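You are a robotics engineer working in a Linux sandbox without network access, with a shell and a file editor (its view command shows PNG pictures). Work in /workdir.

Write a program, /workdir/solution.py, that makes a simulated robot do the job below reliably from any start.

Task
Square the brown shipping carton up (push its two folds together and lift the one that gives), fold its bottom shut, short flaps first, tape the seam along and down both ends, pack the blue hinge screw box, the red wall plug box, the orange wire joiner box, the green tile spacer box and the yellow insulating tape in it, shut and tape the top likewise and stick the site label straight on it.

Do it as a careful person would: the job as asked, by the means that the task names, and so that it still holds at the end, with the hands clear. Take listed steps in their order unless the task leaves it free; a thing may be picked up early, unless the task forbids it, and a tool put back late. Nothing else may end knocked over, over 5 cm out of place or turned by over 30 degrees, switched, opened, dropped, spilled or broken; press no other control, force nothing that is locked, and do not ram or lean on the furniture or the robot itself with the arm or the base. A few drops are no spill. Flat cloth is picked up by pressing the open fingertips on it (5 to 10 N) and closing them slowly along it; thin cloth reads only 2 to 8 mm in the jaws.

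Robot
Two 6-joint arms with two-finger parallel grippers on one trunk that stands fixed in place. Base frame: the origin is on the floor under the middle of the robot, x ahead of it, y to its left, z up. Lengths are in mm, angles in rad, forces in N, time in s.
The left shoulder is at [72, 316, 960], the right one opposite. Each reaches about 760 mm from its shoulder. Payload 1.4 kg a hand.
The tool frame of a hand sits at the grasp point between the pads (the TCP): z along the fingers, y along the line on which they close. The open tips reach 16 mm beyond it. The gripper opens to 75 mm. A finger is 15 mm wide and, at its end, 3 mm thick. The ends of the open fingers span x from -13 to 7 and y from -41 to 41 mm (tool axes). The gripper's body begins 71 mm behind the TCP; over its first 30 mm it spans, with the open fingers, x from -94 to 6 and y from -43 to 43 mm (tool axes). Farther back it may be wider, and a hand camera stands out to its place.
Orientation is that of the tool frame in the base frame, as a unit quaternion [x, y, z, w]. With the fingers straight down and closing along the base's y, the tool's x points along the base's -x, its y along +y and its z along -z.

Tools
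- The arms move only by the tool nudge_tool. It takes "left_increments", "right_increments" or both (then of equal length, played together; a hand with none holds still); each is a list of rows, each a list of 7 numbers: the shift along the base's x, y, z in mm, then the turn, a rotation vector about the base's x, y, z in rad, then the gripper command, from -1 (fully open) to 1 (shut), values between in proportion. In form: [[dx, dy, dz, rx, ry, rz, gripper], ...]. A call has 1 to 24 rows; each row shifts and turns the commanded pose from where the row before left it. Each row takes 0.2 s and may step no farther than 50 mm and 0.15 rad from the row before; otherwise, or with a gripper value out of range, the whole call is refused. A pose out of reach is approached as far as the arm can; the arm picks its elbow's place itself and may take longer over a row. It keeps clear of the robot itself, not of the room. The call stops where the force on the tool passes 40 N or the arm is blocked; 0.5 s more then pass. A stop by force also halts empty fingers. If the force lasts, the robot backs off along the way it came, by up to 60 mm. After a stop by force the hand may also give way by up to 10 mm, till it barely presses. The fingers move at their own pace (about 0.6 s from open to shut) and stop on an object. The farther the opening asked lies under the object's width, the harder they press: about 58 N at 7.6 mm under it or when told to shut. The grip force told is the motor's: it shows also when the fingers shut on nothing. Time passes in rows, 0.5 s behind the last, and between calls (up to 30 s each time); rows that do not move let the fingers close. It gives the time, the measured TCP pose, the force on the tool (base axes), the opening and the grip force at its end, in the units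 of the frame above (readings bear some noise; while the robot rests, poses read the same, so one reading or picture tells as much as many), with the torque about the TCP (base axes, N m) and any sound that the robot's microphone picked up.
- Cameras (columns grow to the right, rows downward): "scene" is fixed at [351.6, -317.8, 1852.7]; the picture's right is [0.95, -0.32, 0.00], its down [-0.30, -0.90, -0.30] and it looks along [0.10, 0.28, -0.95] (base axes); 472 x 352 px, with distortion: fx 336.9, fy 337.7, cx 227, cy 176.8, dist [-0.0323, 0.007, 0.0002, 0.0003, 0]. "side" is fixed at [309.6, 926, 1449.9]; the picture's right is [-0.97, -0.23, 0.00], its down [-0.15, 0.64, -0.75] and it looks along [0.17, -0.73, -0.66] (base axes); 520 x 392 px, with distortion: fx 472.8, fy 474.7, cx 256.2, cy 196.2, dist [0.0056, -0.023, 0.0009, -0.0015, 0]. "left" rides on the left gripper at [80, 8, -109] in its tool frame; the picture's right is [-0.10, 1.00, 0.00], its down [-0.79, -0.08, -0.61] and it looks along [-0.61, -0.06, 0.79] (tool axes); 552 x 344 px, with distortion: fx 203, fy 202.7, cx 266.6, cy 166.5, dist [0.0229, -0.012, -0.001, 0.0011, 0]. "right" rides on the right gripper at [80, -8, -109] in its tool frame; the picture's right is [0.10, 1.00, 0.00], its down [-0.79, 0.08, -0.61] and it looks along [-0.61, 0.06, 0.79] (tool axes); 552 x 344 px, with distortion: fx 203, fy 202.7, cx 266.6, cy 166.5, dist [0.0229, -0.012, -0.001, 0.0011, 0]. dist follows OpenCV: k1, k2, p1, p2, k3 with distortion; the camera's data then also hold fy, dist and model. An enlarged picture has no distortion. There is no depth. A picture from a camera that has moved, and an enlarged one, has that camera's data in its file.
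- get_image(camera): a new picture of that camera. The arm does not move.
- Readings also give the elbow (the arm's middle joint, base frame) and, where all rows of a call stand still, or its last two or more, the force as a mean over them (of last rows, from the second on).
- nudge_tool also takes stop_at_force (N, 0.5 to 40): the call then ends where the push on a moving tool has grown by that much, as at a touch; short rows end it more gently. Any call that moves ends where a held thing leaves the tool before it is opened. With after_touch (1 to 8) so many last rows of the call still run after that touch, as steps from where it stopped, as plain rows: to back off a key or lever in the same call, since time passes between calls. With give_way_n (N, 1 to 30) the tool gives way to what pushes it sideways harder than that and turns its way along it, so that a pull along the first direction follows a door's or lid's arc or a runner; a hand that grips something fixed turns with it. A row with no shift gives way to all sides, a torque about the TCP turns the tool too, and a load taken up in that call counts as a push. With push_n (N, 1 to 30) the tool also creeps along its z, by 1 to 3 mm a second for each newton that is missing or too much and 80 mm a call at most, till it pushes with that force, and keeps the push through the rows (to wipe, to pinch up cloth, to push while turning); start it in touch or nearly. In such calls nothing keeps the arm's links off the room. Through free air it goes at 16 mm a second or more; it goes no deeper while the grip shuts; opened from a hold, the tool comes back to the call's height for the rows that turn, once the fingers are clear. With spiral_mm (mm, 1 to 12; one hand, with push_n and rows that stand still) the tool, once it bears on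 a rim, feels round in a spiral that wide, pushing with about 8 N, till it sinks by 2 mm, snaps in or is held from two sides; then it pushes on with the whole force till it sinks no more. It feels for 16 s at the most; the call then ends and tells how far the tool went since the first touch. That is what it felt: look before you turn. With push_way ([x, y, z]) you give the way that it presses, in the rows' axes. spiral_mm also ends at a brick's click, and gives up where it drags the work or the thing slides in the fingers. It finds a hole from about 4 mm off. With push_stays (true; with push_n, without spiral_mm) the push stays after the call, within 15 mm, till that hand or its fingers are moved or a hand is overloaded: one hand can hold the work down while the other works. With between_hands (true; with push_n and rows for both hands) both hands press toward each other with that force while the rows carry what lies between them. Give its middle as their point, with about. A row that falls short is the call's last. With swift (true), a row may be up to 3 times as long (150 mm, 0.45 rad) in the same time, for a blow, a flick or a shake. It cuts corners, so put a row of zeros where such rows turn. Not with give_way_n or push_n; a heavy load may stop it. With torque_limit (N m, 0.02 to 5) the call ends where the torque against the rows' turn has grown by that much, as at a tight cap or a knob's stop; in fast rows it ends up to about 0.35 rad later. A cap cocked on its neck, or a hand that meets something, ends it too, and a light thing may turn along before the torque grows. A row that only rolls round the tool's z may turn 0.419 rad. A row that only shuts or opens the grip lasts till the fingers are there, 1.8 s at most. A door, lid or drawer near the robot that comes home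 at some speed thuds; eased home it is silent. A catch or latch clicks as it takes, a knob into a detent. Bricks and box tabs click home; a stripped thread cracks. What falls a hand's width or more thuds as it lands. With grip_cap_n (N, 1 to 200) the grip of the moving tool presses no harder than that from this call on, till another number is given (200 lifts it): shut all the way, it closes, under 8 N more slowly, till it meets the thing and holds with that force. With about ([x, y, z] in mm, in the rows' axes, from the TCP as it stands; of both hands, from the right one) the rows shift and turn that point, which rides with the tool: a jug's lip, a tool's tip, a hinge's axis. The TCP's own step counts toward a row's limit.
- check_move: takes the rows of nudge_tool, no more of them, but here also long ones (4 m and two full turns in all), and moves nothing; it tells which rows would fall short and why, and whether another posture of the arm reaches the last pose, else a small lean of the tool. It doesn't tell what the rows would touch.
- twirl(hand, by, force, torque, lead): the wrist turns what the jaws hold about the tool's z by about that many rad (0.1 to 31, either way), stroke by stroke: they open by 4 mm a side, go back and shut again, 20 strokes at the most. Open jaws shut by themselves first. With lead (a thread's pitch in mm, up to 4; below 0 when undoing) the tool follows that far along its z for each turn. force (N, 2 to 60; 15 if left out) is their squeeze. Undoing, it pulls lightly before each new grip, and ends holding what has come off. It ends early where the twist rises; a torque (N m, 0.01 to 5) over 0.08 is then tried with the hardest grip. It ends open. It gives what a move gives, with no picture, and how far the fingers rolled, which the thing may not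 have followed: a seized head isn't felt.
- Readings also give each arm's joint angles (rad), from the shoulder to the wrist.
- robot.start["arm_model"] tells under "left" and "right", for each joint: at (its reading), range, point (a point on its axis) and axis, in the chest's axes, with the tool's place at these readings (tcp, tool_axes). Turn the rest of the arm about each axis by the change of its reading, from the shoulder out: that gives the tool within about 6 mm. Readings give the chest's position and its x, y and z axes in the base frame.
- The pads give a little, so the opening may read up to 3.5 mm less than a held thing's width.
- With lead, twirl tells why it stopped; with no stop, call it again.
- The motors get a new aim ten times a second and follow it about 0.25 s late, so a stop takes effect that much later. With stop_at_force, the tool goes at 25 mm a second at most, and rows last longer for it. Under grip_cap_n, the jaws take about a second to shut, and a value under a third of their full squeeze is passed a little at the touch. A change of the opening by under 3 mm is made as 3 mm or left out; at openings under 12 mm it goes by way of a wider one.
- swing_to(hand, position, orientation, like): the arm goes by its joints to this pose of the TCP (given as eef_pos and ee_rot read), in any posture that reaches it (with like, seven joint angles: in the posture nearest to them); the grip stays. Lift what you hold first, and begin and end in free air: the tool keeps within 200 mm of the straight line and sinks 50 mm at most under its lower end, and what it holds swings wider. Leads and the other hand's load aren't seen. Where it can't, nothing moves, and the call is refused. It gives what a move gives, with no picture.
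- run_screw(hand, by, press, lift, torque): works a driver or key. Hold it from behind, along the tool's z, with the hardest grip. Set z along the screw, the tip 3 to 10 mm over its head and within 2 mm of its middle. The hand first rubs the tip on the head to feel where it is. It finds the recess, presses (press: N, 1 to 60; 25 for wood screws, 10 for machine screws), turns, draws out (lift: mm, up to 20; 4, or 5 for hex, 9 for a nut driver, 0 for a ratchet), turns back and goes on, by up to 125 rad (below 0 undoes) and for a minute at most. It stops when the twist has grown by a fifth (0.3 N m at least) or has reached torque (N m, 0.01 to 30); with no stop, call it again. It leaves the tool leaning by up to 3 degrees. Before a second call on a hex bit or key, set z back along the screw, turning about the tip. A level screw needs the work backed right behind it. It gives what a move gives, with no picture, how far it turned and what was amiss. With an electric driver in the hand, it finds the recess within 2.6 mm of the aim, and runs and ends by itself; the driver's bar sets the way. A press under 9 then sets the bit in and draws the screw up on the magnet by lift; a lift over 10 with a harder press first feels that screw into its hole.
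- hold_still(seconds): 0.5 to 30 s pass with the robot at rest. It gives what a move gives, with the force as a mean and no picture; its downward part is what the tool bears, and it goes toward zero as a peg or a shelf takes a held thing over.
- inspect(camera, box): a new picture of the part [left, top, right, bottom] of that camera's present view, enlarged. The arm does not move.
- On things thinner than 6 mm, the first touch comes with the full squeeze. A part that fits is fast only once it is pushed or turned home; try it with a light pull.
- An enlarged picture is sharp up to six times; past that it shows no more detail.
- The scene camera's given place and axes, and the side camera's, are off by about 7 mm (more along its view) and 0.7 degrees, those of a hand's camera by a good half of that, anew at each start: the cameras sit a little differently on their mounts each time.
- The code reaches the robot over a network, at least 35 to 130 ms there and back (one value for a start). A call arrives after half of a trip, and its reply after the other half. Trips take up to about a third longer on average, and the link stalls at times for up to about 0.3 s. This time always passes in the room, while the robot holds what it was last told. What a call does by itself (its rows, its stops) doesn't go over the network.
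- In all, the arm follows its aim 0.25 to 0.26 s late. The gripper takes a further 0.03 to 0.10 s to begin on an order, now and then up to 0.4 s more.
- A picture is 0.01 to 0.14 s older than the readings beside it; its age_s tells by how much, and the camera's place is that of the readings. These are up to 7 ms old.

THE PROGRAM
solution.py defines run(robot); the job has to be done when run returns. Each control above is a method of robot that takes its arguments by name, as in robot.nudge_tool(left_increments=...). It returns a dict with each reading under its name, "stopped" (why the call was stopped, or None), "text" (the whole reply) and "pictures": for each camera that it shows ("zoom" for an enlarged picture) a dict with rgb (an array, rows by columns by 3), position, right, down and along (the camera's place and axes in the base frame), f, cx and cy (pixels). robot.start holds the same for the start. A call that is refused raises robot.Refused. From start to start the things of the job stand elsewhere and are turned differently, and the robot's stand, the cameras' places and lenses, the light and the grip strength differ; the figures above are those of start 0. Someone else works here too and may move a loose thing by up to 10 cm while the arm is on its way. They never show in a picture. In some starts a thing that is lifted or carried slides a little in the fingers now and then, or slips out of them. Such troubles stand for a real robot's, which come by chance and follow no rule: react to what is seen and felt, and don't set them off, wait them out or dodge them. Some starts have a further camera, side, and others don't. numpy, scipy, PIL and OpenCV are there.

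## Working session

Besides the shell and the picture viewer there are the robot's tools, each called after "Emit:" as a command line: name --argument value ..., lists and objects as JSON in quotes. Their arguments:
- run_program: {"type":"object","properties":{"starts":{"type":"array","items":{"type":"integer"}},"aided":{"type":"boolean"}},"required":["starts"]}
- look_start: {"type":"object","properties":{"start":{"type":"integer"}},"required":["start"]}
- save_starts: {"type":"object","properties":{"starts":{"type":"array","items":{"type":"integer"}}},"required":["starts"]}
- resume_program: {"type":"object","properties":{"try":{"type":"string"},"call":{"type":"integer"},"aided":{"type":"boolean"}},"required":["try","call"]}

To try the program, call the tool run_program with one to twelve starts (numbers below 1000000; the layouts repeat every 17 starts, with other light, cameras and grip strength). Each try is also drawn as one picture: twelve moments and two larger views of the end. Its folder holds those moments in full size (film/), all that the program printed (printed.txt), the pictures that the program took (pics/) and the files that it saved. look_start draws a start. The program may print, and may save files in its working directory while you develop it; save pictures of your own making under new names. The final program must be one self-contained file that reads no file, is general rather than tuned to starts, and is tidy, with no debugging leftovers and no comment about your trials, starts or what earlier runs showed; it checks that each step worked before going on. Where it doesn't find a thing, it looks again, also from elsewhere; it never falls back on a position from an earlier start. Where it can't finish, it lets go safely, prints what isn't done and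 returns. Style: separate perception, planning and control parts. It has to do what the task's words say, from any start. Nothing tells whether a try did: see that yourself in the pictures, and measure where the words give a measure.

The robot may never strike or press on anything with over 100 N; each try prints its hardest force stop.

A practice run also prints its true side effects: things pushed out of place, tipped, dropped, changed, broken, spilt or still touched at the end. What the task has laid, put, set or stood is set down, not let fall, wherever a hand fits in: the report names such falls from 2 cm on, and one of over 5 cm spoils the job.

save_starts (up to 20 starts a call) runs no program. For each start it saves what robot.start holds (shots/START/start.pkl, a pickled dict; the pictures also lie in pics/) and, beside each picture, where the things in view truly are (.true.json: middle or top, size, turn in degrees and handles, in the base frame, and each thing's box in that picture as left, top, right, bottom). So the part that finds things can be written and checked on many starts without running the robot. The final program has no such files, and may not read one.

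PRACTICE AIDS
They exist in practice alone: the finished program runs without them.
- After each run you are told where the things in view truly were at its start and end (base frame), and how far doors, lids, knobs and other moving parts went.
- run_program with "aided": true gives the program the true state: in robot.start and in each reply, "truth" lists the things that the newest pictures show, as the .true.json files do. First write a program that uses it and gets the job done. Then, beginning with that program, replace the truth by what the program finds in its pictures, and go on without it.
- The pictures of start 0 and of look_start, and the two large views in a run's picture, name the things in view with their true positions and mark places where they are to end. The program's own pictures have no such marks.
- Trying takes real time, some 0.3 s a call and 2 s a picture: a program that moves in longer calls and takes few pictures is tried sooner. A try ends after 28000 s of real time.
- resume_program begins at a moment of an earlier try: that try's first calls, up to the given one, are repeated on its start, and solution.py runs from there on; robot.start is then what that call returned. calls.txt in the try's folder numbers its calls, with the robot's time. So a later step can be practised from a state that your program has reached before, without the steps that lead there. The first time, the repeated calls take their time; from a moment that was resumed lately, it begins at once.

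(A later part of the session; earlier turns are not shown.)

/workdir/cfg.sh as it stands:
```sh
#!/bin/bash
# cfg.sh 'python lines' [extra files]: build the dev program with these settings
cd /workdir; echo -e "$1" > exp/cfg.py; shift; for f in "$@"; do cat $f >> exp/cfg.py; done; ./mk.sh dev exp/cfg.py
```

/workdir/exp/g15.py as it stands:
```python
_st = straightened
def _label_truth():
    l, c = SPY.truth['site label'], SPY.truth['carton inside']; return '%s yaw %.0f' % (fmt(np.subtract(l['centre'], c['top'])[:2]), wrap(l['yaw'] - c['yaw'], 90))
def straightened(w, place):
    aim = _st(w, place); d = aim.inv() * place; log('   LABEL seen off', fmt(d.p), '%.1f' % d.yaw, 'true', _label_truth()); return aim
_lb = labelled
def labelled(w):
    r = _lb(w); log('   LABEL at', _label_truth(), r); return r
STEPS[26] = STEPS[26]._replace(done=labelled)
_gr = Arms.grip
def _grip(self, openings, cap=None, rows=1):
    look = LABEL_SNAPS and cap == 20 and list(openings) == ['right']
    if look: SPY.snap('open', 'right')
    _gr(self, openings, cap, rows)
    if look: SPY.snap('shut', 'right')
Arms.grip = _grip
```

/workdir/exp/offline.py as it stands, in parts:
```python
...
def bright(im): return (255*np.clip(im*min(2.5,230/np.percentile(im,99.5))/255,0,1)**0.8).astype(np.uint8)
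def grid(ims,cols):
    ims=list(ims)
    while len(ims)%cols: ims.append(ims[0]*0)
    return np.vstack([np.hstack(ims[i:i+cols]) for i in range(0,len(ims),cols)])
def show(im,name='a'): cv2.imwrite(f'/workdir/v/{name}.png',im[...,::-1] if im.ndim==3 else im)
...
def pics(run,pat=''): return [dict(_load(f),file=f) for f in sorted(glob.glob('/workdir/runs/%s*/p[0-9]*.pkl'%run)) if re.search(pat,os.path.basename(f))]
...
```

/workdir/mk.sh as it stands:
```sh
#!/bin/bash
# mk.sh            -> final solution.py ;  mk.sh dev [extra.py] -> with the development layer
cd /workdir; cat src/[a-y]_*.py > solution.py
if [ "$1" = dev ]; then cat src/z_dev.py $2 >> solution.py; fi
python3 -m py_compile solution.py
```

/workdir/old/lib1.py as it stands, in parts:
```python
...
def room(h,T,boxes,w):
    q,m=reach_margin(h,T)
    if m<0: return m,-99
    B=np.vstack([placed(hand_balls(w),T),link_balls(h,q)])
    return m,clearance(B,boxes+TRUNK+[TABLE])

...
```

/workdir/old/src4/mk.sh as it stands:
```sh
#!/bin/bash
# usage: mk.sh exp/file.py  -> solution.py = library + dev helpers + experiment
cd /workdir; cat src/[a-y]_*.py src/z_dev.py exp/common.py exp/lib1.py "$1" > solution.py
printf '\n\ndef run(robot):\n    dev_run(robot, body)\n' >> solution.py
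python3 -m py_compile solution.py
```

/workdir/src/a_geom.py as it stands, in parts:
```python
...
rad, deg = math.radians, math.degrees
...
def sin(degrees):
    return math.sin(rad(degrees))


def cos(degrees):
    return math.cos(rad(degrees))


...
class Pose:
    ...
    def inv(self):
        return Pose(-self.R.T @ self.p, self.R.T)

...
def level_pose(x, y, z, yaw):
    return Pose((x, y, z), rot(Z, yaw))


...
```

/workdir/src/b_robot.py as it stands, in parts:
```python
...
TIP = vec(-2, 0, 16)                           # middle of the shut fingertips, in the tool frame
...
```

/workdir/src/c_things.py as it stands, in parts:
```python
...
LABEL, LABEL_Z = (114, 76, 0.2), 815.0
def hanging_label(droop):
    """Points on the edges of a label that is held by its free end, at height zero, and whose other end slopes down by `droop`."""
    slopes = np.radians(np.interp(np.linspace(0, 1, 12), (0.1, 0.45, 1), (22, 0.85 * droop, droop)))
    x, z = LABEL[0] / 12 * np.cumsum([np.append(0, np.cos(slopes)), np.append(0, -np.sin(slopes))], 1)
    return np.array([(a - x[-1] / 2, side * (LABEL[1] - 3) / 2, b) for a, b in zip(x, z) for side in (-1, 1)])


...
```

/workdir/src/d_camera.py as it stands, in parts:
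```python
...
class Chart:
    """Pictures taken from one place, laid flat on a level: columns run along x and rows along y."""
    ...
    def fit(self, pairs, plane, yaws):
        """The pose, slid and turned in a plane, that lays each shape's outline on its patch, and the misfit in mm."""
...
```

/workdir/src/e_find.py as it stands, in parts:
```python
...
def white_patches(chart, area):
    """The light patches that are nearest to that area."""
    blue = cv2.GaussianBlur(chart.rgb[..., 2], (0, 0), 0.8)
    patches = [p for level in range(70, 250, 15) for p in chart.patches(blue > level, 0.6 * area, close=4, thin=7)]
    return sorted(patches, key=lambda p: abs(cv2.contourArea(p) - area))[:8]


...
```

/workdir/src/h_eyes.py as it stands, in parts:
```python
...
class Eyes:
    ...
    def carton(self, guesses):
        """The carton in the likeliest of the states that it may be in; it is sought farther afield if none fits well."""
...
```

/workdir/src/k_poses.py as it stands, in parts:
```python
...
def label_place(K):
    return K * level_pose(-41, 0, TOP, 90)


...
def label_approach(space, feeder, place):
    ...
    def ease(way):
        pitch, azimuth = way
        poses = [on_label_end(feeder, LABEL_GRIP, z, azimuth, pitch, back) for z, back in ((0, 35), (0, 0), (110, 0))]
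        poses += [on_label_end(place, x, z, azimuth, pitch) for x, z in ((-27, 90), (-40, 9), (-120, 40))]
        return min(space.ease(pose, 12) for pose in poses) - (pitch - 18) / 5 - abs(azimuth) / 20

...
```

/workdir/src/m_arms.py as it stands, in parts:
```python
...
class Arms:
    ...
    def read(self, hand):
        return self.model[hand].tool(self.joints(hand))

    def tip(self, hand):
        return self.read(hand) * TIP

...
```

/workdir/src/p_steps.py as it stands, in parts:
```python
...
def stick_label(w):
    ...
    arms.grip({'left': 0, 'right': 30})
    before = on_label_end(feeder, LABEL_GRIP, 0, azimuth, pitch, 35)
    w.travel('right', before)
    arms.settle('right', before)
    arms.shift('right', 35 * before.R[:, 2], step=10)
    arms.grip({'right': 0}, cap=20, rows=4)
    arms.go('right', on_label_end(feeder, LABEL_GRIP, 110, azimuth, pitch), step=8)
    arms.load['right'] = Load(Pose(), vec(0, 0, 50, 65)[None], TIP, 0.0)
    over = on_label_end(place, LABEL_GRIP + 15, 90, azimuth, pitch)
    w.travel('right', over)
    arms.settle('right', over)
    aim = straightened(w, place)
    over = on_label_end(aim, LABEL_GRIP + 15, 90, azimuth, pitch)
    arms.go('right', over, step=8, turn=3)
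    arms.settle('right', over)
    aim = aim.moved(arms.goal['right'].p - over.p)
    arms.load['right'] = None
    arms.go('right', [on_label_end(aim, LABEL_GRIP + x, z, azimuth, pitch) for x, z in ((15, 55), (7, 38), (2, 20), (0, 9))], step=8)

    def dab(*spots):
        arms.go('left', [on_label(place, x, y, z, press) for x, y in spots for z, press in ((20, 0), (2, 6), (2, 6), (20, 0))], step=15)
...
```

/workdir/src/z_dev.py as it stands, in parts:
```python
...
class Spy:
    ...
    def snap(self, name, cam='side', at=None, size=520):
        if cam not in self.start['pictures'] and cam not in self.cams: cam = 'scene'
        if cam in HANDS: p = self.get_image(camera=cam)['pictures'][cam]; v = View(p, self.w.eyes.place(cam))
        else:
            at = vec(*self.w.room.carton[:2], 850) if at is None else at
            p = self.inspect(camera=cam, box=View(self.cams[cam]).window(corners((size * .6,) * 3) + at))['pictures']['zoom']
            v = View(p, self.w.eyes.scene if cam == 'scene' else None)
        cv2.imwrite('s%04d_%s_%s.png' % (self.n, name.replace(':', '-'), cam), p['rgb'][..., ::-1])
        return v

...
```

View /workdir/v/a.png

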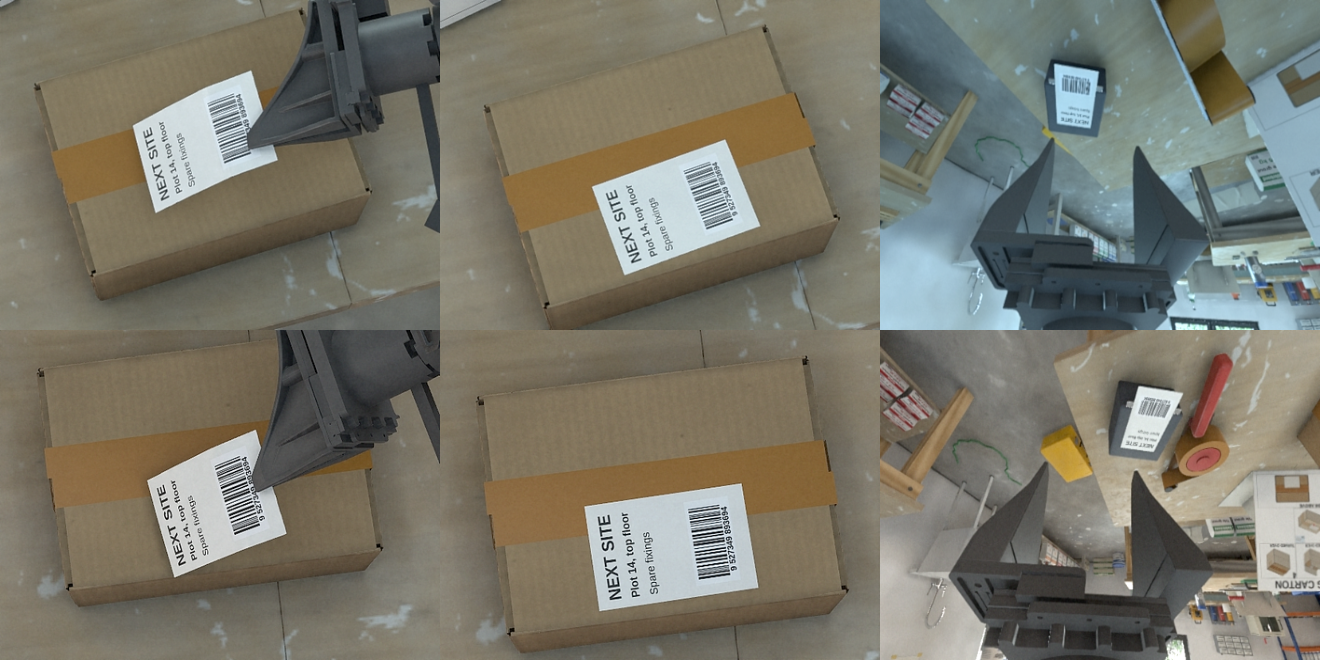

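```bash
cd /workdir; sed -n 30,60p dry.py | cut -c1-200; sed -n '/^def label_place/,/^$/p' src/k_poses.py src/c_things.py
```

```text
    def hold_still(s,seconds): s.t+=seconds; return s.reply()
    def nudge_tool(s,**k):
        s.n+=1
        for h in HANDS:
            for row in k.get(h+'_increments',[]):
                assert norm(row[:3])<=50 and norm(row[3:6])<=0.15,row
                s.P[h]=Pose(s.P[h].p+row[:3],exp_rot(row[3:6])@s.P[h].R); s.W[h]=(1-row[6])*37.5; n=len(k[h+'_increments'])
        s.t+=0.5+0.2*n; return s.reply()
def require(c,why):
    if not c and ('no free' in why or 'no way' in why): raise Trouble(why)
FOUND={}
def find_gun(ch): return Sighting(W.room.gun,0)
def find_goods(ch,goods): return Sighting(W.room.goods[goods],0) if goods in W.room.goods else NOT_SEEN
def find_label(ch): return Sighting(W.room.feeder,0)
Chart=lambda *a,**k:None
STEPS[-1]=STEPS[-1]._replace(done=lambda w:False)
def shows_tape(v,K,cells): return True
def shows_goods(*a): return True
TAPED=set(); ACTED=[False]
Eyes.held_gun=lambda s:GUN_HELD
Eyes.picture=lambda *a,**k:None
Eyes.chart=lambda *a,**k:None
Eyes.carton=lambda s,g:g[0]
Eyes.survey=lambda s:None
_width=Arms.width
Arms.width=lambda s,h: 22 if h=='right' and getattr(s,'load',{}).get(h) and s.load[h].weight else _width(s,h)
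_rec=Work.recover
def rec(s): NOTES.append('RECOVER '+str(sys.exc_info()[1])); _rec(s)
Work.recover=rec
_move=Arms.move
def move(s,goals,**k):
def label_place(K):
    return K * level_pose(-41, 0, TOP, 90)
```

Emit:
resume_program --try "085_start64" --call 1090 --aided true

```text
start 64: the program ran to its end; ended at 1385 s after 56 calls; force stops 0; side effects: none; picture: runs/088_start64/film.png
truly, at the start (base frame, mm): brown shipping carton middle [370.0, 0.0, 742.0], turned -90.0 degrees; blue hinge screw box middle [246.0, 322.0, 759.0], turned -175.0 degrees; brown shipping carton inside top [325.0, 0.0, 828.0], turned -90.0 degrees; red wall plug box middle [274.0, 216.0, 760.0], turned -159.0 degrees; orange wire joiner box middle [346.0, 375.0, 758.0], turned 93.0 degrees; green tile spacer box middle [393.0, 260.0, 757.0], turned -102.0 degrees; yellow insulating tape middle [517.0, 308.0, 749.0], turned -164.0 degrees; site label middle [290.0, -515.0, 815.0], turned -90.0 degrees; brown shipping carton back bottom flap middle [276.0, -170.0, 752.0], turned to 0.0 degrees (shut 90.0, open 0.0); brown shipping carton front bottom flap middle [276.0, 0.0, 742.0], turned to 0.0 degrees (shut 90.0, open 0.0); brown shipping carton left bottom flap middle [280.0, 35.0, 749.0], turned to 0.0 degrees (shut 90.0, open 0.0); brown shipping carton right bottom flap middle [280.0, -205.0, 745.0], turned to -0.0 degrees (shut 90.0, open 0.0); brown shipping carton back wall middle [370.0, -170.0, 752.0], turned to 178.0 degrees (shut 90.0, open 0.0); brown shipping carton left wall middle [370.0, 35.0, 749.0], turned to 2.0 degrees (shut 90.0, open 0.0); brown shipping carton right wall middle [370.0, -205.0, 745.0], turned to 2.0 degrees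 (shut 90.0, open 0.0); brown shipping carton back top flap middle [464.0, -170.0, 752.0], turned to 0.0 degrees (shut 90.0, open 0.0)
truly, at the end (base frame, mm): brown shipping carton middle [521.0, -13.0, 792.0], turned -89.0 degrees; blue hinge screw box middle [485.0, -81.0, 766.0], turned 89.0 degrees; brown shipping carton inside top [434.0, -15.0, 748.0], turned -89.0 degrees; red wall plug box middle [407.0, -80.0, 767.0], turned 91.0 degrees; orange wire joiner box middle [479.0, 14.0, 764.0], turned 83.0 degrees; green tile spacer box middle [400.0, 15.0, 764.0], turned -89.0 degrees; yellow insulating tape middle [450.0, -73.0, 796.0], turned 150.0 degrees; site label middle [390.0, -13.0, 845.0], turned 5.0 degrees; label feeder middle [316.0, -515.0, 777.0], turned -90.0 degrees; red tape gun middle [401.0, -383.0, 769.0], turned 3.0 degrees
truly, parts that move: brown shipping carton back bottom flap turns from 90 (shut) to 0 (open) degrees: 0 at the start, -13.5 to 90.3 on the way, 90 at the end; brown shipping carton front bottom flap turns from 90 (shut) to 0 (open) degrees: 0 at the start, -3 to 90.3 on the way, 90 at the end; brown shipping carton left bottom flap turns from 90 (shut) to 0 (open) degrees: 0 at the start, -0.1 to 121.7 on the way, 89.7 at the end; brown shipping carton right bottom flap turns from 90 (shut) to 0 (open) degrees: -0 at the start, -0 to 121.6 on the way, 89.7 at the end; brown shipping carton back wall turns from 90 (shut) to 0 (open) degrees: 178 at the start, 45 to 178 on the way, 90 at the end; brown shipping carton left wall turns from 90 (shut) to 0 (open) degrees: 2 at the start, 2 to 90.4 on the way, 90 at the end; brown shipping carton right wall turns from 90 (shut) to 0 (open) degrees: 2 at the start, 2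 to 135 on the way, 90 at the end; brown shipping carton back top flap turns from 90 (shut) to 0 (open) degrees: 0 at the start, -2 to 90.3 on the way, 90.2 at the end
reached the end, cpu 3
```

```bash
cd /workdir && export OMP_NUM_THREADS=1; cut -c1-130 runs/088_start64/log.txt | sed 's/ | S.*//' | sed -n 3,40p; sed -i 's/^def find_label(ch): return Sighting(W.room.feeder,0)/&\ndef find_hanging_label(ch,plane): return Sighting(plane,0)/' dry.py; ./mk.sh && (./dry.py 0 5 12 -m 0 > /tmp/d1.txt 2>&1 & ./dry.py 3 6 13 -m 0 > /tmp/d2.txt 2>&1; wait); cut -c1-200 /tmp/d1.txt /tmp/d2.txt | head -40
```

```text
#1092 sight_label:4 R(313 -503 977) e(0 1 0) F(-3 1 -2) w75.1
#1095 stick_label:5 L(285 518 1066) e(0 1 -1) F(0 -1 -1) w0.0 R(313 -504 977) e(-0 0 0) F(0 -0 0) w29.9
#1097 stick_label:7 R(221 -522 836) e(0 1 1) F(1 1 0) w29.9
#1099 stick_label:8 R(220 -522 835) e(-0 1 1) F(1 -0 -0) w29.9
#1101 stick_label:9 R(245 -514 813) e(-2 -1 -1) F(-0 0 1) w29.9
#1104 stick_label:10 R(250 -515 829) e(3 -2 15) F(-3 -1 7) w0.3
#1107 stick_label:11 R(246 -511 923) e(-1 1 -2) F(-1 -2 -2) w0.3
#1109 stick_label:14 R(393 -44 936) e(-1 -3 1) F(0 0 -1) w0.3
#1111 stick_label:15 R(394 -41 936) e(-2 -3 1) F(-2 0 -0) w0.3
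   LABEL seen off (0 0 0) -0.0 true (-42 3) yaw 8
#1114 stick_label:18 R(394 -42 935) e(-1 -1 -1) F(4 1 1) w0.3
#1116 stick_label:19 R(393 -41 935) e(-2 -1 -1) F(-2 0 0) w0.3
#1118 stick_label:19 R(395 -41 937) e(-1 -1 1) F(-2 0 -0) w0.3
#1120 stick_label:19 R(396 -40 936) e(-0 -1 1) F(-1 0 1) w0.3
#1122 stick_label:22 R(395 -52 863) e(-1 3 9) F(-4 0 2) w0.3
#1124 stick_label:27 L(397 30 887) e(3 1 2) F(-2 1 0) w0.0
#1126 stick_label:28 L(394 14 859) e(-0 4 -6) F(-1 0 -0) w0.0
#1128 stick_label:29 L(389 -0 850) e(-5 10 3) F(-3 3 16) w0.0
#1130 stick_label:30 R(395 -52 862) e(-1 2 9) F(-1 -0 1) w14.3
#1132 stick_label:31 R(396 -133 882) e(-2 2 -3) F(-2 0 -1) w14.3
#1134 stick_label:32 L(393 -4 856) e(-2 7 -9) F(1 -0 -1) w0.0
#1136 stick_label:33 L(398 -61 867) e(2 3 2) F(-1 1 -0) w0.0
#1138 stick_label:33 L(394 -59 858) e(-2 4 -7) F(0 0 -2) w0.0
#1140 stick_label:34 L(396 -60 900) e(-0 3 -5) F(-0 1 -1) w0.0
#1142 carton:4 L(287 517 1063) e(2 0 -4) F(-2 -2 -2) w0.0
#1144 carton:4 R(289 -509 1062) e(1 0 -0) F(1 -0 -1) w14.3
   SEEN S(436 -14) y1.4 s-0 (90 90 90 90)  TRUE S(434 -15) y1.0 s0 (90 90 90 90) fits (1.31) 1 1.31
   LABEL at (-44 2) yaw 4 True
== end (resume at 1144)
9 fold_long_flaps:10 rc all -8
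9 fold_long_flaps:34 lc all -13
9 fold_long_flaps:35 lc all -13
10 grip_handle:5 ro L0:5 L5:5
10 take_gun:11 ro L12:-3
16 second go L0
17 second go L12
24 fold_long_flaps:10 rc all -8
24 fold_long_flaps:34 lc all -13
24 fold_long_flaps:35 lc all -13
27 carry_gun:15 rt all -4
calls/robot s/cpu 0:313/775/46 5:308/774/41 12:320/797/49
2 pin_lower_layer:4 lo L3:2
2 pin_lower_layer:7 lo L3:4
2 square_up:12 ro L6:2 L13:2
9 fold_long_flaps:10 rc all -8
9 fold_long_flaps:34 lc all -13
9 fold_long_flaps:35 lc all -13
10 grip_handle:5 ro L13:5
14 second go L13
15 second go L13
16 set_down:6 lm3 L6:3
17 second go L3
24 fold_long_flaps:10 rc all -8
24 fold_long_flaps:34 lc all -13
24 fold_long_flaps:35 lc all -13
27 carry_gun:15 rt all -4
calls/robot s/cpu 3:318/789/43 6:310/778/45 13:331/810/51
```

```bash
cd /workdir && rm -f v/a.png && cat > exp/t51.py <<'E'
exec(open('/workdir/exp/offline.py').read())
ims=[]
for r in ('086','087','088'):
    d=pics(r,'straightened')[0]; v=d['view']; room=d['room']
    place=label_place(room.carton.pose); tip=d['tools']['right']*TIP
    plane=level_pose(*place.p[:2],tip[2]+10,place.yaw)
    ch=Chart([v],plane.p[:2]-110,plane.p[:2]+110,plane.p[2]-35,step=1.0)
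    P=white_patches(ch,0.6*LABEL[0]*LABEL[1])
    print(r,[int(cv2.contourArea(p)) for p in P],tip,d['truth']['site label']['centre'])
    for p in P[:8]:
        print('  ',[ '%.1f/%.0f'%(s[1],(plane.inv()*s[0]).yaw) for s in (ch.fit([(hanging_label(dr),p)],plane,[0]) for dr in range(25,90,10))])
    ims.append(cv2.resize(bright(v.rgb),(440,330)))
show(grid(ims,3))
E
python3 exp/t51.py; sed -n '/^class Chart/,$p' src/d_camera.py; sed -n '/def chart/,/^$/p' src/h_eyes.py; grep -n "^WELL_SEEN" src/*
```

```text
086 [4348, 6571, 7260, 7460, 7661, 7910, 8105] [394.7 -45.5 934.9] [407.0, -14.0, 910.0]
   ['26.1/-5', '23.1/-3', '21.5/-16', '15.8/-4', '8.7/-18', '8.5/-5', '7.3/-2']
   ['10.0/-2', '10.0/-3', '6.6/-5', '4.9/-2', '5.2/-6', '7.4/-9', '10.5/-22']
   ['6.6/-1', '5.7/-2', '2.8/-5', '2.4/-9', '4.1/-11', '9.4/-14', '16.7/-19']
   ['5.7/-2', '4.4/-2', '1.6/-5', '2.1/-9', '5.1/-11', '12.2/-4', '14.0/-26']
   ['7.3/11', '3.4/-2', '1.2/-6', '2.3/-9', '5.9/-10', '11.4/-8', '15.7/-13']
   ['4.7/-0', '1.9/-1', '0.9/-5', '2.7/-8', '6.9/-9', '12.4/-7', '17.4/-12']
   ['3.6/-1', '1.3/-3', '1.3/-5', '3.4/-8', '8.0/-9', '15.6/-3', '18.5/-12']
087 [6399, 6468, 6529, 6608, 6675, 3692, 6783, 8119] [395.5 -42.3 935.9] [385.0, -17.0, 904.0]
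   ['13.0/8', '9.4/0', '6.3/8', '2.0/6', '1.7/4', '4.4/1', '9.4/3']
   ['12.6/8', '9.0/0', '5.9/8', '1.8/6', '1.9/5', '4.7/1', '10.1/7']
   ['12.4/8', '9.3/10', '5.7/8', '1.6/7', '1.7/5', '4.7/2', '9.9/-1']
   ['12.0/11', '9.0/10', '5.7/-0', '1.7/7', '2.0/5', '5.0/2', '10.7/8']
   ['11.7/9', '8.8/10', '5.5/7', '1.6/7', '2.0/5', '5.2/2', '11.0/8']
   ['30.1/8', '26.9/7', '18.9/-18', '18.8/7', '14.1/8', '7.4/-5', '4.7/8']
   ['11.3/8', '8.2/10', '4.6/7', '1.4/8', '1.8/4', '5.8/3', '11.4/7']
   ['34.6/-3', '47.6/-11', '40.8/-2', '54.0/12', '58.0/14', '48.2/1', '66.8/-23']
088 [6090, 6247, 6357, 6473, 6548, 6681, 6774, 3585] [393.7 -41.1 935.8] [392.0, -12.0, 902.0]
   ['15.2/6', '9.8/-1', '6.6/-3', '7.5/-4', '8.3/-7', '9.6/9', '11.5/-15']
   ['11.7/0', '8.3/-4', '6.0/-3', '6.2/-3', '6.0/1', '8.4/-7', '11.5/-14']
   ['11.2/1', '7.8/-3', '5.7/-3', '6.5/-2', '7.1/-4', '7.8/-6', '11.4/-11']
   ['13.1/6', '7.7/-2', '5.3/-3', '6.2/-3', '6.4/-1', '8.2/-7', '11.3/-10']
   ['9.7/-2', '7.0/-3', '5.5/-3', '6.7/-3', '6.7/-1', '8.5/-8', '11.6/-9']
   ['11.3/8', '7.3/1', '5.2/-3', '6.5/-2', '6.4/2', '8.5/-7', '12.6/-8']
   ['9.2/-2', '6.8/-0', '5.2/-3', '6.5/-2', '6.4/-1', '8.5/-7', '11.9/-7']
   ['26.8/-3', '25.9/-16', '17.5/-13', '13.4/-28', '11.4/-3', '8.4/-1', '8.0/9']
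class Chart:
    """Pictures taken from one place, laid flat on a level: columns run along x and rows along y."""

    def __init__(self, views, low, high, z, step=1.25):
        self.eye, self.low, self.z, self.step = views[0].pose.p, np.array(low, float), z, step
        x, y = np.meshgrid(np.arange(low[0], high[0], step), np.arange(low[1], high[1], step))
        self.points = np.dstack([x, y, np.full_like(x, z)])
        self.paint(views)

    def paint(self, views):
        self.rgb = np.zeros(self.points.shape, np.uint8)
        for view in views:
            colours, seen = view.sample(self.points)
            self.rgb[seen] = colours[seen]
        self.hsv = cv2.cvtColor(cv2.GaussianBlur(self.rgb, (0, 0), 0.8), cv2.COLOR_RGB2HSV).astype(np.int16)

    def coloured(self, low, high, saturation):
        hue = (self.hsv[..., 0] - low) % 180
        return (hue <= high - low) & (self.hsv[..., 1] >= saturation) & (self.hsv[..., 2] > 25)

    def patches(self, mask, least, close=3.0, thin=2.0):
        """Convex outlines (x, y) of the mask's patches of at least that area, the largest first."""
        mask = cv2.morphologyEx(mask.astype(np.uint8), cv2.MORPH_CLOSE, disc(close / self.step))
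        cv2.drawContours(mask, cv2.findContours(mask, cv2.RETR_EXTERNAL, cv2.CHAIN_APPROX_SIMPLE)[0], -1, 1, cv2.FILLED)
        mask = cv2.morphologyEx(mask, cv2.MORPH_OPEN, disc(thin / self.step))
        hulls = [cv2.convexHull(c) for c in cv2.findContours(mask, cv2.RETR_EXTERNAL, cv2.CHAIN_APPROX_SIMPLE)[0]]
        hulls = [(self.low + self.step * h[:, 0]).astype(np.float32) for h in hulls]
        return sorted((h for h in hulls if cv2.contourArea(h) >= least), key=cv2.contourArea, reverse=True)

    def shadow(self, points):
        """Where points in space show on the chart."""
        return self.eye[:2] + (points - self.eye)[..., :2] * ((self.eye[2] - self.z) / np.maximum(self.eye[2] - points[..., 2:], 20))

    def fit(self, pairs, plane, yaws):
        """The pose, slid and turned in a plane, that lays each shape's outline on its patch, and the misfit in mm."""
        reach = [(patch @ DIRECTIONS.T).max(0) for _, patch in pairs]

        def place(x):
            return plane * level_pose(x[0], x[1], 0, x[2])

        def misfit(x):
            gaps = np.concatenate([(self.shadow(place(x) * shape) @ DIRECTIONS.T).max(0) - r for (shape, _), r in zip(pairs, reach)])
            return gaps - np.clip(np.median(gaps), -1.5, 1.5)

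        x, y, _ = plane.inv() * (*pairs[0][1].mean(0), self.z)
        best = min((least_squares(misfit, [x, y, yaw], loss='cauchy') for yaw in yaws), key=lambda r: r.cost)
        return place(best.x), float(np.sqrt(np.mean(best.fun ** 2)))

    def overlay(self, outlines, agreements):
        """Paints convex shapes in space, each in a numbered colour, over one another; sums how well the chart agrees, and how well it could."""
        shadows = [(self.shadow(points) - self.low) / self.step for _, points in outlines]
        low, high = np.clip([np.vstack(shadows).min(0), np.vstack(shadows).max(0) + 2], 0, self.rgb.shape[1::-1]).astype(int)
        painted = np.full((high - low)[::-1] + 1, 255, np.uint8)
        for (colour, _), shadow in zip(outlines, shadows):
            cv2.fillConvexPoly(painted, cv2.convexHull(np.round(16 * (shadow - low)).astype(np.int32)), colour, shift=4)
        spots = [agreement[low[1]:high[1], low[0]:high[0]][painted[:-1, :-1] == colour] for colour, agreement in enumerate(agreements)]
        return vec(*map(np.sum, spots)), vec(*map(len, spots))
    def chart(self, camera, centre, reach, z=TABLE_Z):
        """A new chart of the surroundings of a point."""
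        around = corners((2 * reach, 2 * reach, 0)) + (*centre[:2], z)
        view = self.picture(camera, around if camera == 'scene' else None)
        return Chart([view], around[0, :2], around[-1, :2], z, step=1.0)

src/e_find.py:8:WELL_SEEN = 3.0  # misfit in mm up to which a sighting is trusted
```

View /workdir/v/a.png

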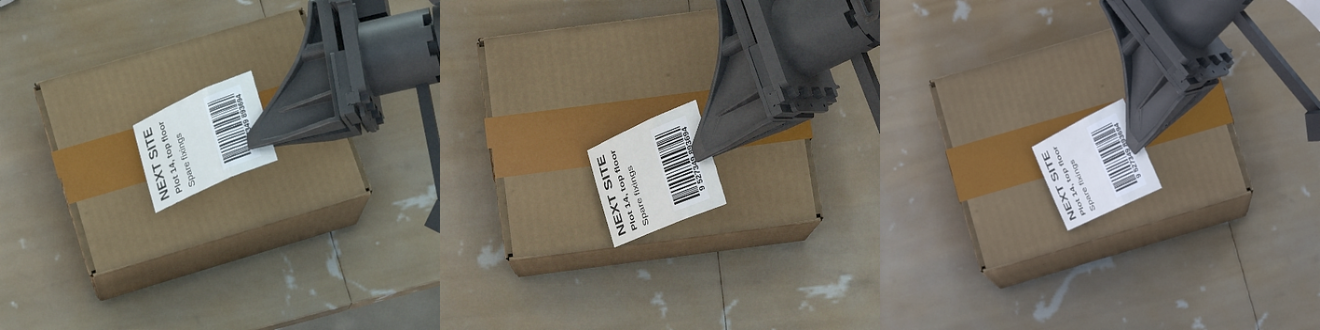

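```bash
cd /workdir && for f in runs/08[1-5]*/log.txt; do awk '/^== /{on=($2==26)} on' $f | grep "stick_label" | grep " R(" | sed 's/ | S.*//' | awk -v f=$f '{n++; if (prev ~ /w(29|30)/ && $0 ~ /w[0-2]\.[0-9]$/ && !done) {done=1; split(prev,a,"e\\("); split($0,b,"e\\("); printf "%s  %s -> %s\n", substr(f,6,11), a[2], b[2]} prev=$0}'; done | cut -c1-90 | head -40
cat > exp/t52.py <<'E'
exec(open('/workdir/exp/offline.py').read())
for r in ('086','087','088'):
    d=pics(r,'straightened')[0]; v=d['view']; room=d['room']; T=d['tools']['right']
    place=label_place(room.carton.pose); tip=T*TIP
    plane=level_pose(*place.p[:2],tip[2]+10,place.yaw)
    n=plane.R.T@T.R[:,1]; n*=np.sign(n[2]); roll=deg(math.atan2(-n[1],n[2]))
    ch=Chart([v],plane.p[:2]-110,plane.p[:2]+110,plane.p[2]-35,step=1.0)
    P=white_patches(ch,0.6*LABEL[0]*LABEL[1])
    print(r,'normal',100*n,'roll %.1f'%roll, d['truth']['site label'])
    for k in (0,0.5,1,1.5):
      for dz in (0,-10):
        def shape(dr):
            s=hanging_label(dr); s[:,2]+=s[:,1]*sin(k*roll)+dz; s[:,1]*=cos(k*roll); return s
        b=min(((ch.fit([(shape(dr),p)],plane,[0]),dr) for p in P for dr in range(25,90,10)),key=lambda s:s[0][1])
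        o=plane.inv()*b[0][0]; print('   k',k,'dz',dz,'misfit %.1f yaw %.1f'%(b[0][1],o.yaw),o.p,b[1])
E
OMP_NUM_THREADS=1 python3 exp/t52.py | cut -c1-260
```

```text
081_start36  4 -4 1) F(0 -1 -0) w30.0 -> 5 -3 3) F(0 0 2) w0.5
081_start38  1 -2 5) F(-0 -1 0) w30.0 -> 2 -2 14) F(0 -1 2) w0.3
081_start40  -1 -0 -1) F(0 1 -0) w29.9 -> 5 -2 9) F(-0 1 3) w0.8
081_start41  0 -0 3) F(-1 1 0) w30.0 -> 3 -2 10) F(-0 0 2) w0.0
081_start43  -3 -2 -2) F(-1 0 1) w30.2 -> 1 -4 5) F(-0 1 2) w0.2
081_start44  -1 3 4) F(-1 0 2) w30.1 -> 3 1 15) F(-2 -1 3) w0.3
081_start45  -1 1 3) F(-0 0 1) w30.0 -> 0 2 9) F(-0 -1 3) w0.4
084_start34  -3 2 -1) F(-0 1 1) w29.9 -> -1 2 8) F(-1 0 3) w0.3
084_start37  1 3 7) F(-0 0 1) w30.6 -> 4 2 17) F(-4 2 3) w0.5
084_start48  2 -1 -1) F(-1 1 2) w30.2 -> 5 -3 8) F(-0 -1 2) w0.4
084_start50  -2 1 1) F(-0 0 2) w30.4 -> 1 -1 9) F(-0 -0 2) w0.2
084_start51  -2 0 3) F(-1 0 1) w30.0 -> 2 -2 14) F(-2 0 2) w0.2
084_start53  2 -2 0) F(-1 0 2) w30.1 -> 3 -1 4) F(0 -1 1) w0.3
085_start54  0 0 2) F(-1 0 1) w29.7 -> 4 -2 9) F(-2 2 2) w0.3
085_start55  -2 -1 -0) F(-0 0 2) w30.0 -> -2 -0 -1) F(-2 -0 0) w0.8
085_start57  -1 1 -0) F(-1 1 2) w30.0 -> 4 -5 13) F(-3 -1 4) w0.2
085_start58  -1 2 1) F(-1 -0 1) w30.4 -> 5 -3 14) F(-2 -1 4) w0.4
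085_start59  -2 2 2) F(-1 0 0) w30.2 -> 1 1 9) F(-2 1 3) w0.3
085_start60  -2 2 1) F(-0 0 1) w30.0 -> -1 2 7) F(-0 1 1) w1.0
085_start61  -2 -1 4) F(-0 1 3) w30.1 -> 2 -3 13) F(-3 1 3) w0.2
085_start62  -3 -4 1) F(0 -0 0) w30.4 -> 1 -3 13) F(-1 -3 1) w0.4
085_start65  -0 0 -0) F(-1 0 1) w30.1 -> 3 -3 9) F(-2 -1 1) w0.4
086 normal [30.5 -4.6 95.1] roll 2.8 {'name': 'site label', 'centre': [407.0, -14.0, 910.0], 'size': [76.0, 114.0, 0.0], 'yaw': 0.0, 'tilt': 33, 'foot_top_z': [881.0, 940.0], 'n': 1760}
   k 0 dz 0 misfit 0.9 yaw -5.0 [  8.1 -15.8   0. ] 45
   k 0 dz -10 misfit 0.9 yaw -5.0 [  7.  -18.9   0. ] 45
   k 0.5 dz 0 misfit 0.9 yaw -5.0 [  8.1 -15.9   0. ] 45
   k 0.5 dz -10 misfit 0.9 yaw -5.0 [  7. -19.   0.] 45
   k 1 dz 0 misfit 0.9 yaw -4.9 [  8.2 -15.9   0. ] 45
   k 1 dz -10 misfit 0.9 yaw -4.9 [  7.  -19.1   0. ] 45
   k 1.5 dz 0 misfit 0.9 yaw -4.9 [  8.1 -16.1   0. ] 45
   k 1.5 dz -10 misfit 0.9 yaw -4.8 [  7.  -19.2   0. ] 45
087 normal [56.4 10.5 81.9] roll -7.3 {'name': 'site label', 'centre': [385.0, -17.0, 904.0], 'size': [76.0, 114.0, 0.0], 'yaw': 10.0, 'tilt': 48, 'foot_top_z': [862.0, 945.0], 'n': 1199}
   k 0 dz 0 misfit 1.4 yaw 7.7 [3.6 8.9 0. ] 55
   k 0 dz -10 misfit 1.3 yaw 7.7 [3. 7. 0.] 55
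   k 0.5 dz 0 misfit 1.4 yaw 7.7 [3.5 9.1 0. ] 55
   k 0.5 dz -10 misfit 1.4 yaw 7.6 [3.  7.1 0. ] 55
   k 1 dz 0 misfit 1.5 yaw 7.7 [3.6 9.3 0. ] 55
   k 1 dz -10 misfit 1.5 yaw 7.8 [3.1 7.4 0. ] 55
   k 1.5 dz 0 misfit 1.6 yaw 8.0 [3.6 9.8 0. ] 55
   k 1.5 dz -10 misfit 1.6 yaw 8.0 [3.1 7.9 0. ] 55
088 normal [54.3 20.1 81.5] roll -13.9 {'name': 'site label', 'centre': [392.0, -12.0, 902.0], 'size': [76.0, 114.0, 0.0], 'yaw': 9.0, 'tilt': 47, 'foot_top_z': [856.0, 947.0], 'n': 1112}
   k 0 dz 0 misfit 5.2 yaw -3.1 [3.2 2.9 0. ] 45
   k 0 dz -10 misfit 5.2 yaw -2.8 [3.1 0.8 0. ] 45
   k 0.5 dz 0 misfit 5.2 yaw -3.5 [3.3 3.2 0. ] 45
   k 0.5 dz -10 misfit 5.1 yaw -2.6 [3.  0.7 0. ] 45
   k 1 dz 0 misfit 5.3 yaw -1.7 [2.3 2.7 0. ] 45
   k 1 dz -10 misfit 5.2 yaw -1.9 [2.5 0.5 0. ] 45
   k 1.5 dz 0 misfit 5.0 yaw -2.9 [2.9 3.8 0. ] 45
   k 1.5 dz -10 misfit 5.0 yaw -3.5 [3.3 1.5 0. ] 45
```

```bash
cd /workdir && sed -i 's/on_label_end(place, LABEL_GRIP + 15, 90, azimuth, pitch)/on_label_end(place, LABEL_GRIP + 15, 102, azimuth, pitch)/; s/on_label_end(aim, LABEL_GRIP + 15, 90, azimuth, pitch)/on_label_end(aim, LABEL_GRIP + 15, 102, azimuth, pitch)/' src/p_steps.py && sed -i 's/((-27, 90), (-40, 9), (-120, 40))/((-25, 102), (-40, 9), (-120, 40))/' src/k_poses.py && sed -i "s/if cam not in self.start\['pictures'\] and cam not in self.cams: cam = 'scene'/if cam not in HANDS and cam not in self.cams: cam = 'scene'/" src/z_dev.py
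./cfg.sh "INJECT=lambda w: False\nLABEL_SNAPS=False\nLAST_STEP=18" exp/g13.py exp/g15.py && sed -n 505,616p src/p_steps.py
```

```text
        K, (seam, leg) = carton.pose, tape_cells(carton.pose, hand)
        return all(shows_tape(w.see(hand, np.vstack([cells + x * K.R[:, 0] for x in (-42, 0, 42)]), normal), K, cells)
                   for cells, normal in ((seam, Z), (leg, SIDE[hand] * K.R[:, 1])))

    w.untaped = [hand for hand in ('right', 'left') if carton.upper != FOLDED or not shown(hand)]
    return not w.untaped


# ======================================================================================
# CONTROL: packing
# ======================================================================================
def note_goods(w, chart, misfit=WELL_SEEN):
    """Notes those of the things yet to be packed that the chart shows on the table, and gives them."""
    sightings = {goods: find_goods(chart, goods) for goods in GOODS if goods not in w.room.packed}
    seen = {goods: found.pose for goods, found in sightings.items() if found.misfit < misfit and not w.room.carton.covers(found.pose.p)}
    w.room.goods.update(seen)
    return seen


def search_goods(w, goods):
    """Looks for a thing all over the left side of the table; True if it is found."""
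    w.room.goods.pop(goods, None)
    return any(goods in note_goods(w, Chart(views, *AREA['left'], TABLE_Z), 2 * WELL_SEEN) for views in w.sweep('left'))


def approach_goods(w, goods):
    """Brings the open hand over a thing and looks at it, till it is where it was expected; gives the plan."""
    w.arms.grip({'left': 75})
    for look in range(5):
        require(goods in w.room.goods or search_goods(w, goods), 'the %s is not to be found' % goods.name)
        aimed, plan = w.room.goods[goods], plan_packing(w.arms.model['left'], w.room, goods, w.failed_picks)
        hover = plan.pick.backed(HOVER)
        from_hover = look < 3 and (hover * w.arms.model['left'].mount).p[2] > aimed.p[2] + 80  # else the camera would look along the table
        if from_hover:
            w.travel('left', hover)
        else:
            w.face('left', aimed * lattice(130, 130))
        chart = w.eyes.chart('left', aimed.p, 220)
        note_goods(w, chart)
        pose, misfit = find_goods(chart, goods)
        if pose and norm(pose.p - aimed.p) < 10 and (goods.round or abs(wrap(pose.yaw - aimed.yaw, 180)) < 6):
            if not from_hover:
                w.travel('left', hover)
            return plan._replace(pick=plan.pick.moved((pose.p - aimed.p) * (misfit < WELL_SEEN)))
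        if misfit < 2 * WELL_SEEN:
            w.room.goods[goods] = pose
        else:
            del w.room.goods[goods]
    raise Trouble('the %s is not to be made out from the hand' % goods.name)


def pick_up(w, goods, plan):
    arms, (_, width, height) = w.arms, goods.size
    arms.go('left', plan.pick.backed(35), step=15)
    arms.go_on('left', [plan.pick], step=12)
    require(norm(arms.read('left').p - plan.pick.p) < 10, 'the fingers do not get round the %s' % goods.name)
    arms.grip({'left': 0}, cap=14, rows=5)
    require(height - 6 < arms.width('left') < width + 7, 'the %s is not between the fingers' % goods.name)
    held = plan.grip.inv()
    arms.load['left'] = Load(held, placed(goods_balls(goods), held), held.p, 1.0, goods)
    del w.room.goods[goods]
    arms.go('left', [plan.pick.moved(8 * Z), plan.pick.backed(50).moved(8 * Z)], step=15)


def set_down(w, goods, places):
    arms, room = w.arms, w.room
    opened = Space(arms.model['left'], hand_balls(goods.size[1] + SPARE), room.boxes())
    pose, _, place = setting_down(opened, goods, arms.load['left'].pose.inv(), places)
    inside = room.carton.covers(place.p)
    way = w.space('left').way_up(pose.moved(2 * Z), 238 if inside else 70)
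    w.travel('left', way[-1], room.boxes() + [over_flaps(room.carton)])
    arms.go('left', way[:4:-1], step=16)
    arms.go_on('left', way[4::-1], step=12)
    if arms.read('left').p[2] > pose.p[2] + 7:
        arms.shift('left', -min(14, arms.read('left').p[2] - pose.p[2]) * Z, step=7)
    if arms.read('left').p[2] > pose.p[2] + 15:
        arms.go('left', way[3:], step=20)
        raise Trouble('the %s does not go down into its place' % goods.name)
    arms.load['left'] = None
    if inside:
        room.packed[goods] = room.carton.pose.inv() * place
    else:
        room.goods[goods] = place
    arms.grip({'left': arms.width('left') + SPARE + 2}, rows=2)
    arms.go('left', way[1:], step=20, loose=True)


def pack(w, goods):
    """Takes a thing and sets it into the carton; a carton that has been pushed away is first brought back."""
    carton = w.carton()
    astray = norm(SITE - carton[:2]) > 50 or abs(carton.yaw) > 12
    if w.arms.load['left']:
        places = [(carton.pose * slot).moved(wobble(w.attempt, 6)) for slot in slots(goods)]
        return set_down(w, goods, clearing(w.room, goods) if astray else places)
    if astray:
        w.try_out(PLACING)
    plan = approach_goods(w, goods)
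    w.failed_picks.append(plan.pick)
    pick_up(w, goods, plan)
    w.failed_picks.clear()
    set_down(w, goods, plan.places)


def packed(w, goods):
    """Whether the thing shows inside the carton or, having been left there, nowhere else."""
    room = w.room
    if w.arms.load['left'] or goods in room.goods:
        return False
    carton, left_at = w.carton(), room.packed.pop(goods, None)
    spots = left_at * (corners((30, 20, 0)) + goods.size[2] / 2 * Z) if left_at else corners((110, 170, 0))
    if shows_goods(w.see('left', carton.pose * spots), carton, goods) or left_at and not search_goods(w, goods):
        room.packed[goods] = left_at or slots(goods)[0]
```

Emit:
resume_program --try "085_start63" --call 575 --aided true

```text
start 63: the program ran to its end; ended at 975 s after 186 calls; force stops 0; side effects: none; picture: runs/089_start63/film.png
truly, at the start (base frame, mm): brown shipping carton middle [377.0, 121.0, 742.0], turned -75.0 degrees; blue hinge screw box middle [359.0, 471.0, 759.0], turned 131.0 degrees; brown shipping carton inside top [334.0, 110.0, 828.0], turned -75.0 degrees; red wall plug box middle [513.0, 355.0, 760.0], turned -79.0 degrees; orange wire joiner box middle [508.0, 530.0, 758.0], turned 128.0 degrees; green tile spacer box middle [638.0, 459.0, 757.0], turned -112.0 degrees; yellow insulating tape middle [354.0, 373.0, 749.0], turned 176.0 degrees; site label middle [490.0, -396.0, 815.0], turned -81.0 degrees; label feeder middle [515.0, -392.0, 777.0], turned -81.0 degrees; brown shipping carton left wall middle [368.0, 155.0, 749.0], turned to 2.0 degrees (shut 90.0, open 0.0); brown shipping carton left bottom flap middle [281.0, 132.0, 749.0], turned to 0.0 degrees (shut 90.0, open 0.0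); brown shipping carton left top flap middle [456.0, 177.0, 749.0], turned to 0.0 degrees (shut 90.0, open 0.0); brown shipping carton front bottom flap middle [286.0, 97.0, 742.0], turned to 0.0 degrees (shut 90.0, open 0.0); brown shipping carton right bottom flap middle [342.0, -100.0, 745.0], turned to -0.0 degrees (shut 90.0, open 0.0); brown shipping carton front top flap middle [468.0, 144.0, 742.0], turned to 0.0 degrees (shut 90.0, open 0.0); brown shipping carton back bottom flap middle [329.0, -67.0, 752.0], turned to 0.0 degrees (shut 90.0, open 0.0)
truly, at the end (base frame, mm): brown shipping carton middle [516.0, -6.0, 792.0], turned -90.0 degrees; blue hinge screw box middle [473.0, -77.0, 766.0], turned 88.0 degrees; brown shipping carton inside top [429.0, -6.0, 748.0], turned -90.0 degrees; red wall plug box middle [396.0, -67.0, 767.0], turned -97.0 degrees; orange wire joiner box middle [477.0, 24.0, 765.0], turned 84.0 degrees; green tile spacer box middle [396.0, 32.0, 764.0], turned -90.0 degrees; yellow insulating tape middle [439.0, -65.0, 796.0], turned 156.0 degrees; site label middle [489.0, -396.0, 815.0], turned -81.0 degrees; label feeder middle [515.0, -392.0, 777.0], turned -81.0 degrees
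truly, parts that move: brown shipping carton left wall turns from 90 (shut) to 0 (open) degrees: 2 at the start, 2 to 89.6 on the way, 88.2 at the end; brown shipping carton left bottom flap turns from 90 (shut) to 0 (open) degrees: 0 at the start, 0 to 122.4 on the way, 89.9 at the end; brown shipping carton left top flap turns from 90 (shut) to 0 (open) degrees: 0 at the start, 0 to 0 on the way, 0 at the end; brown shipping carton front bottom flap turns from 90 (shut) to 0 (open) degrees: 0 at the start, -1.9 to 90.3 on the way, 90.1 at the end; brown shipping carton right bottom flap turns from 90 (shut) to 0 (open) degrees: -0 at the start, -0 to 121.1 on the way, 89.9 at the end; brown shipping carton front top flap turns from 90 (shut) to 0 (open) degrees: 0 at the start, -9.6 to 2.7 on the way, 1 at the end; brown shipping carton back bottom flap turns from 90 (shut) to 0 (open) degrees: 0 at the start, -14.6 to 90.3 on the way, 90.1 at the end; brown shipping carton right wall turns from 90 (shut) to 0 (open) degrees: 2 at the start, 2 to 135 on the way, 88.2 at the end
reached the end, cpu 18
```

```bash
cd /workdir && grep -n "^== \|!!\|stopped\|CHECK" runs/089_start63/log.txt | cut -c1-120; cp -r src bak/src_090 && ./cfg.sh "INJECT=lambda w: False\nLABEL_SNAPS=False" exp/g13.py exp/g15.py && df -h /workdir | tail -1
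```

```text
2:== 17 packing the green tile spacer box (resume at 575, t=768)
15:== 17 packing the green tile spacer box (resume at 600, t=801)
24:#618 set_down:6 L(499 280 816) e(82 274 -192) F(-1 0 -2) w15.3 stopped in row 1 (left hand): the held thing left the 
25:   !! step failed: the move was stopped: stopped in row 1 (left hand): the held thing left the tool; the commanded po
31:== 17 packing the green tile spacer box (resume at 626, t=826)
40:#654 set_down:6 L(515 147 1006) e(102 145 -2) F(-2 0 -1) w27.9 heard: thud stopped in row 12 (left hand): the held th
41:   !! step failed: the move was stopped: stopped in row 12 (left hand): the held thing left the tool; the commanded p
48:== 17 packing the green tile spacer box (resume at 664, t=861)
62:== 17 packing the green tile spacer box (resume at 700, t=893)
79:== 18 packing the yellow insulating tape (resume at 730, t=935)
94:== end (resume at 759)
/dev/vda        252G   14G   68G  17% /
```

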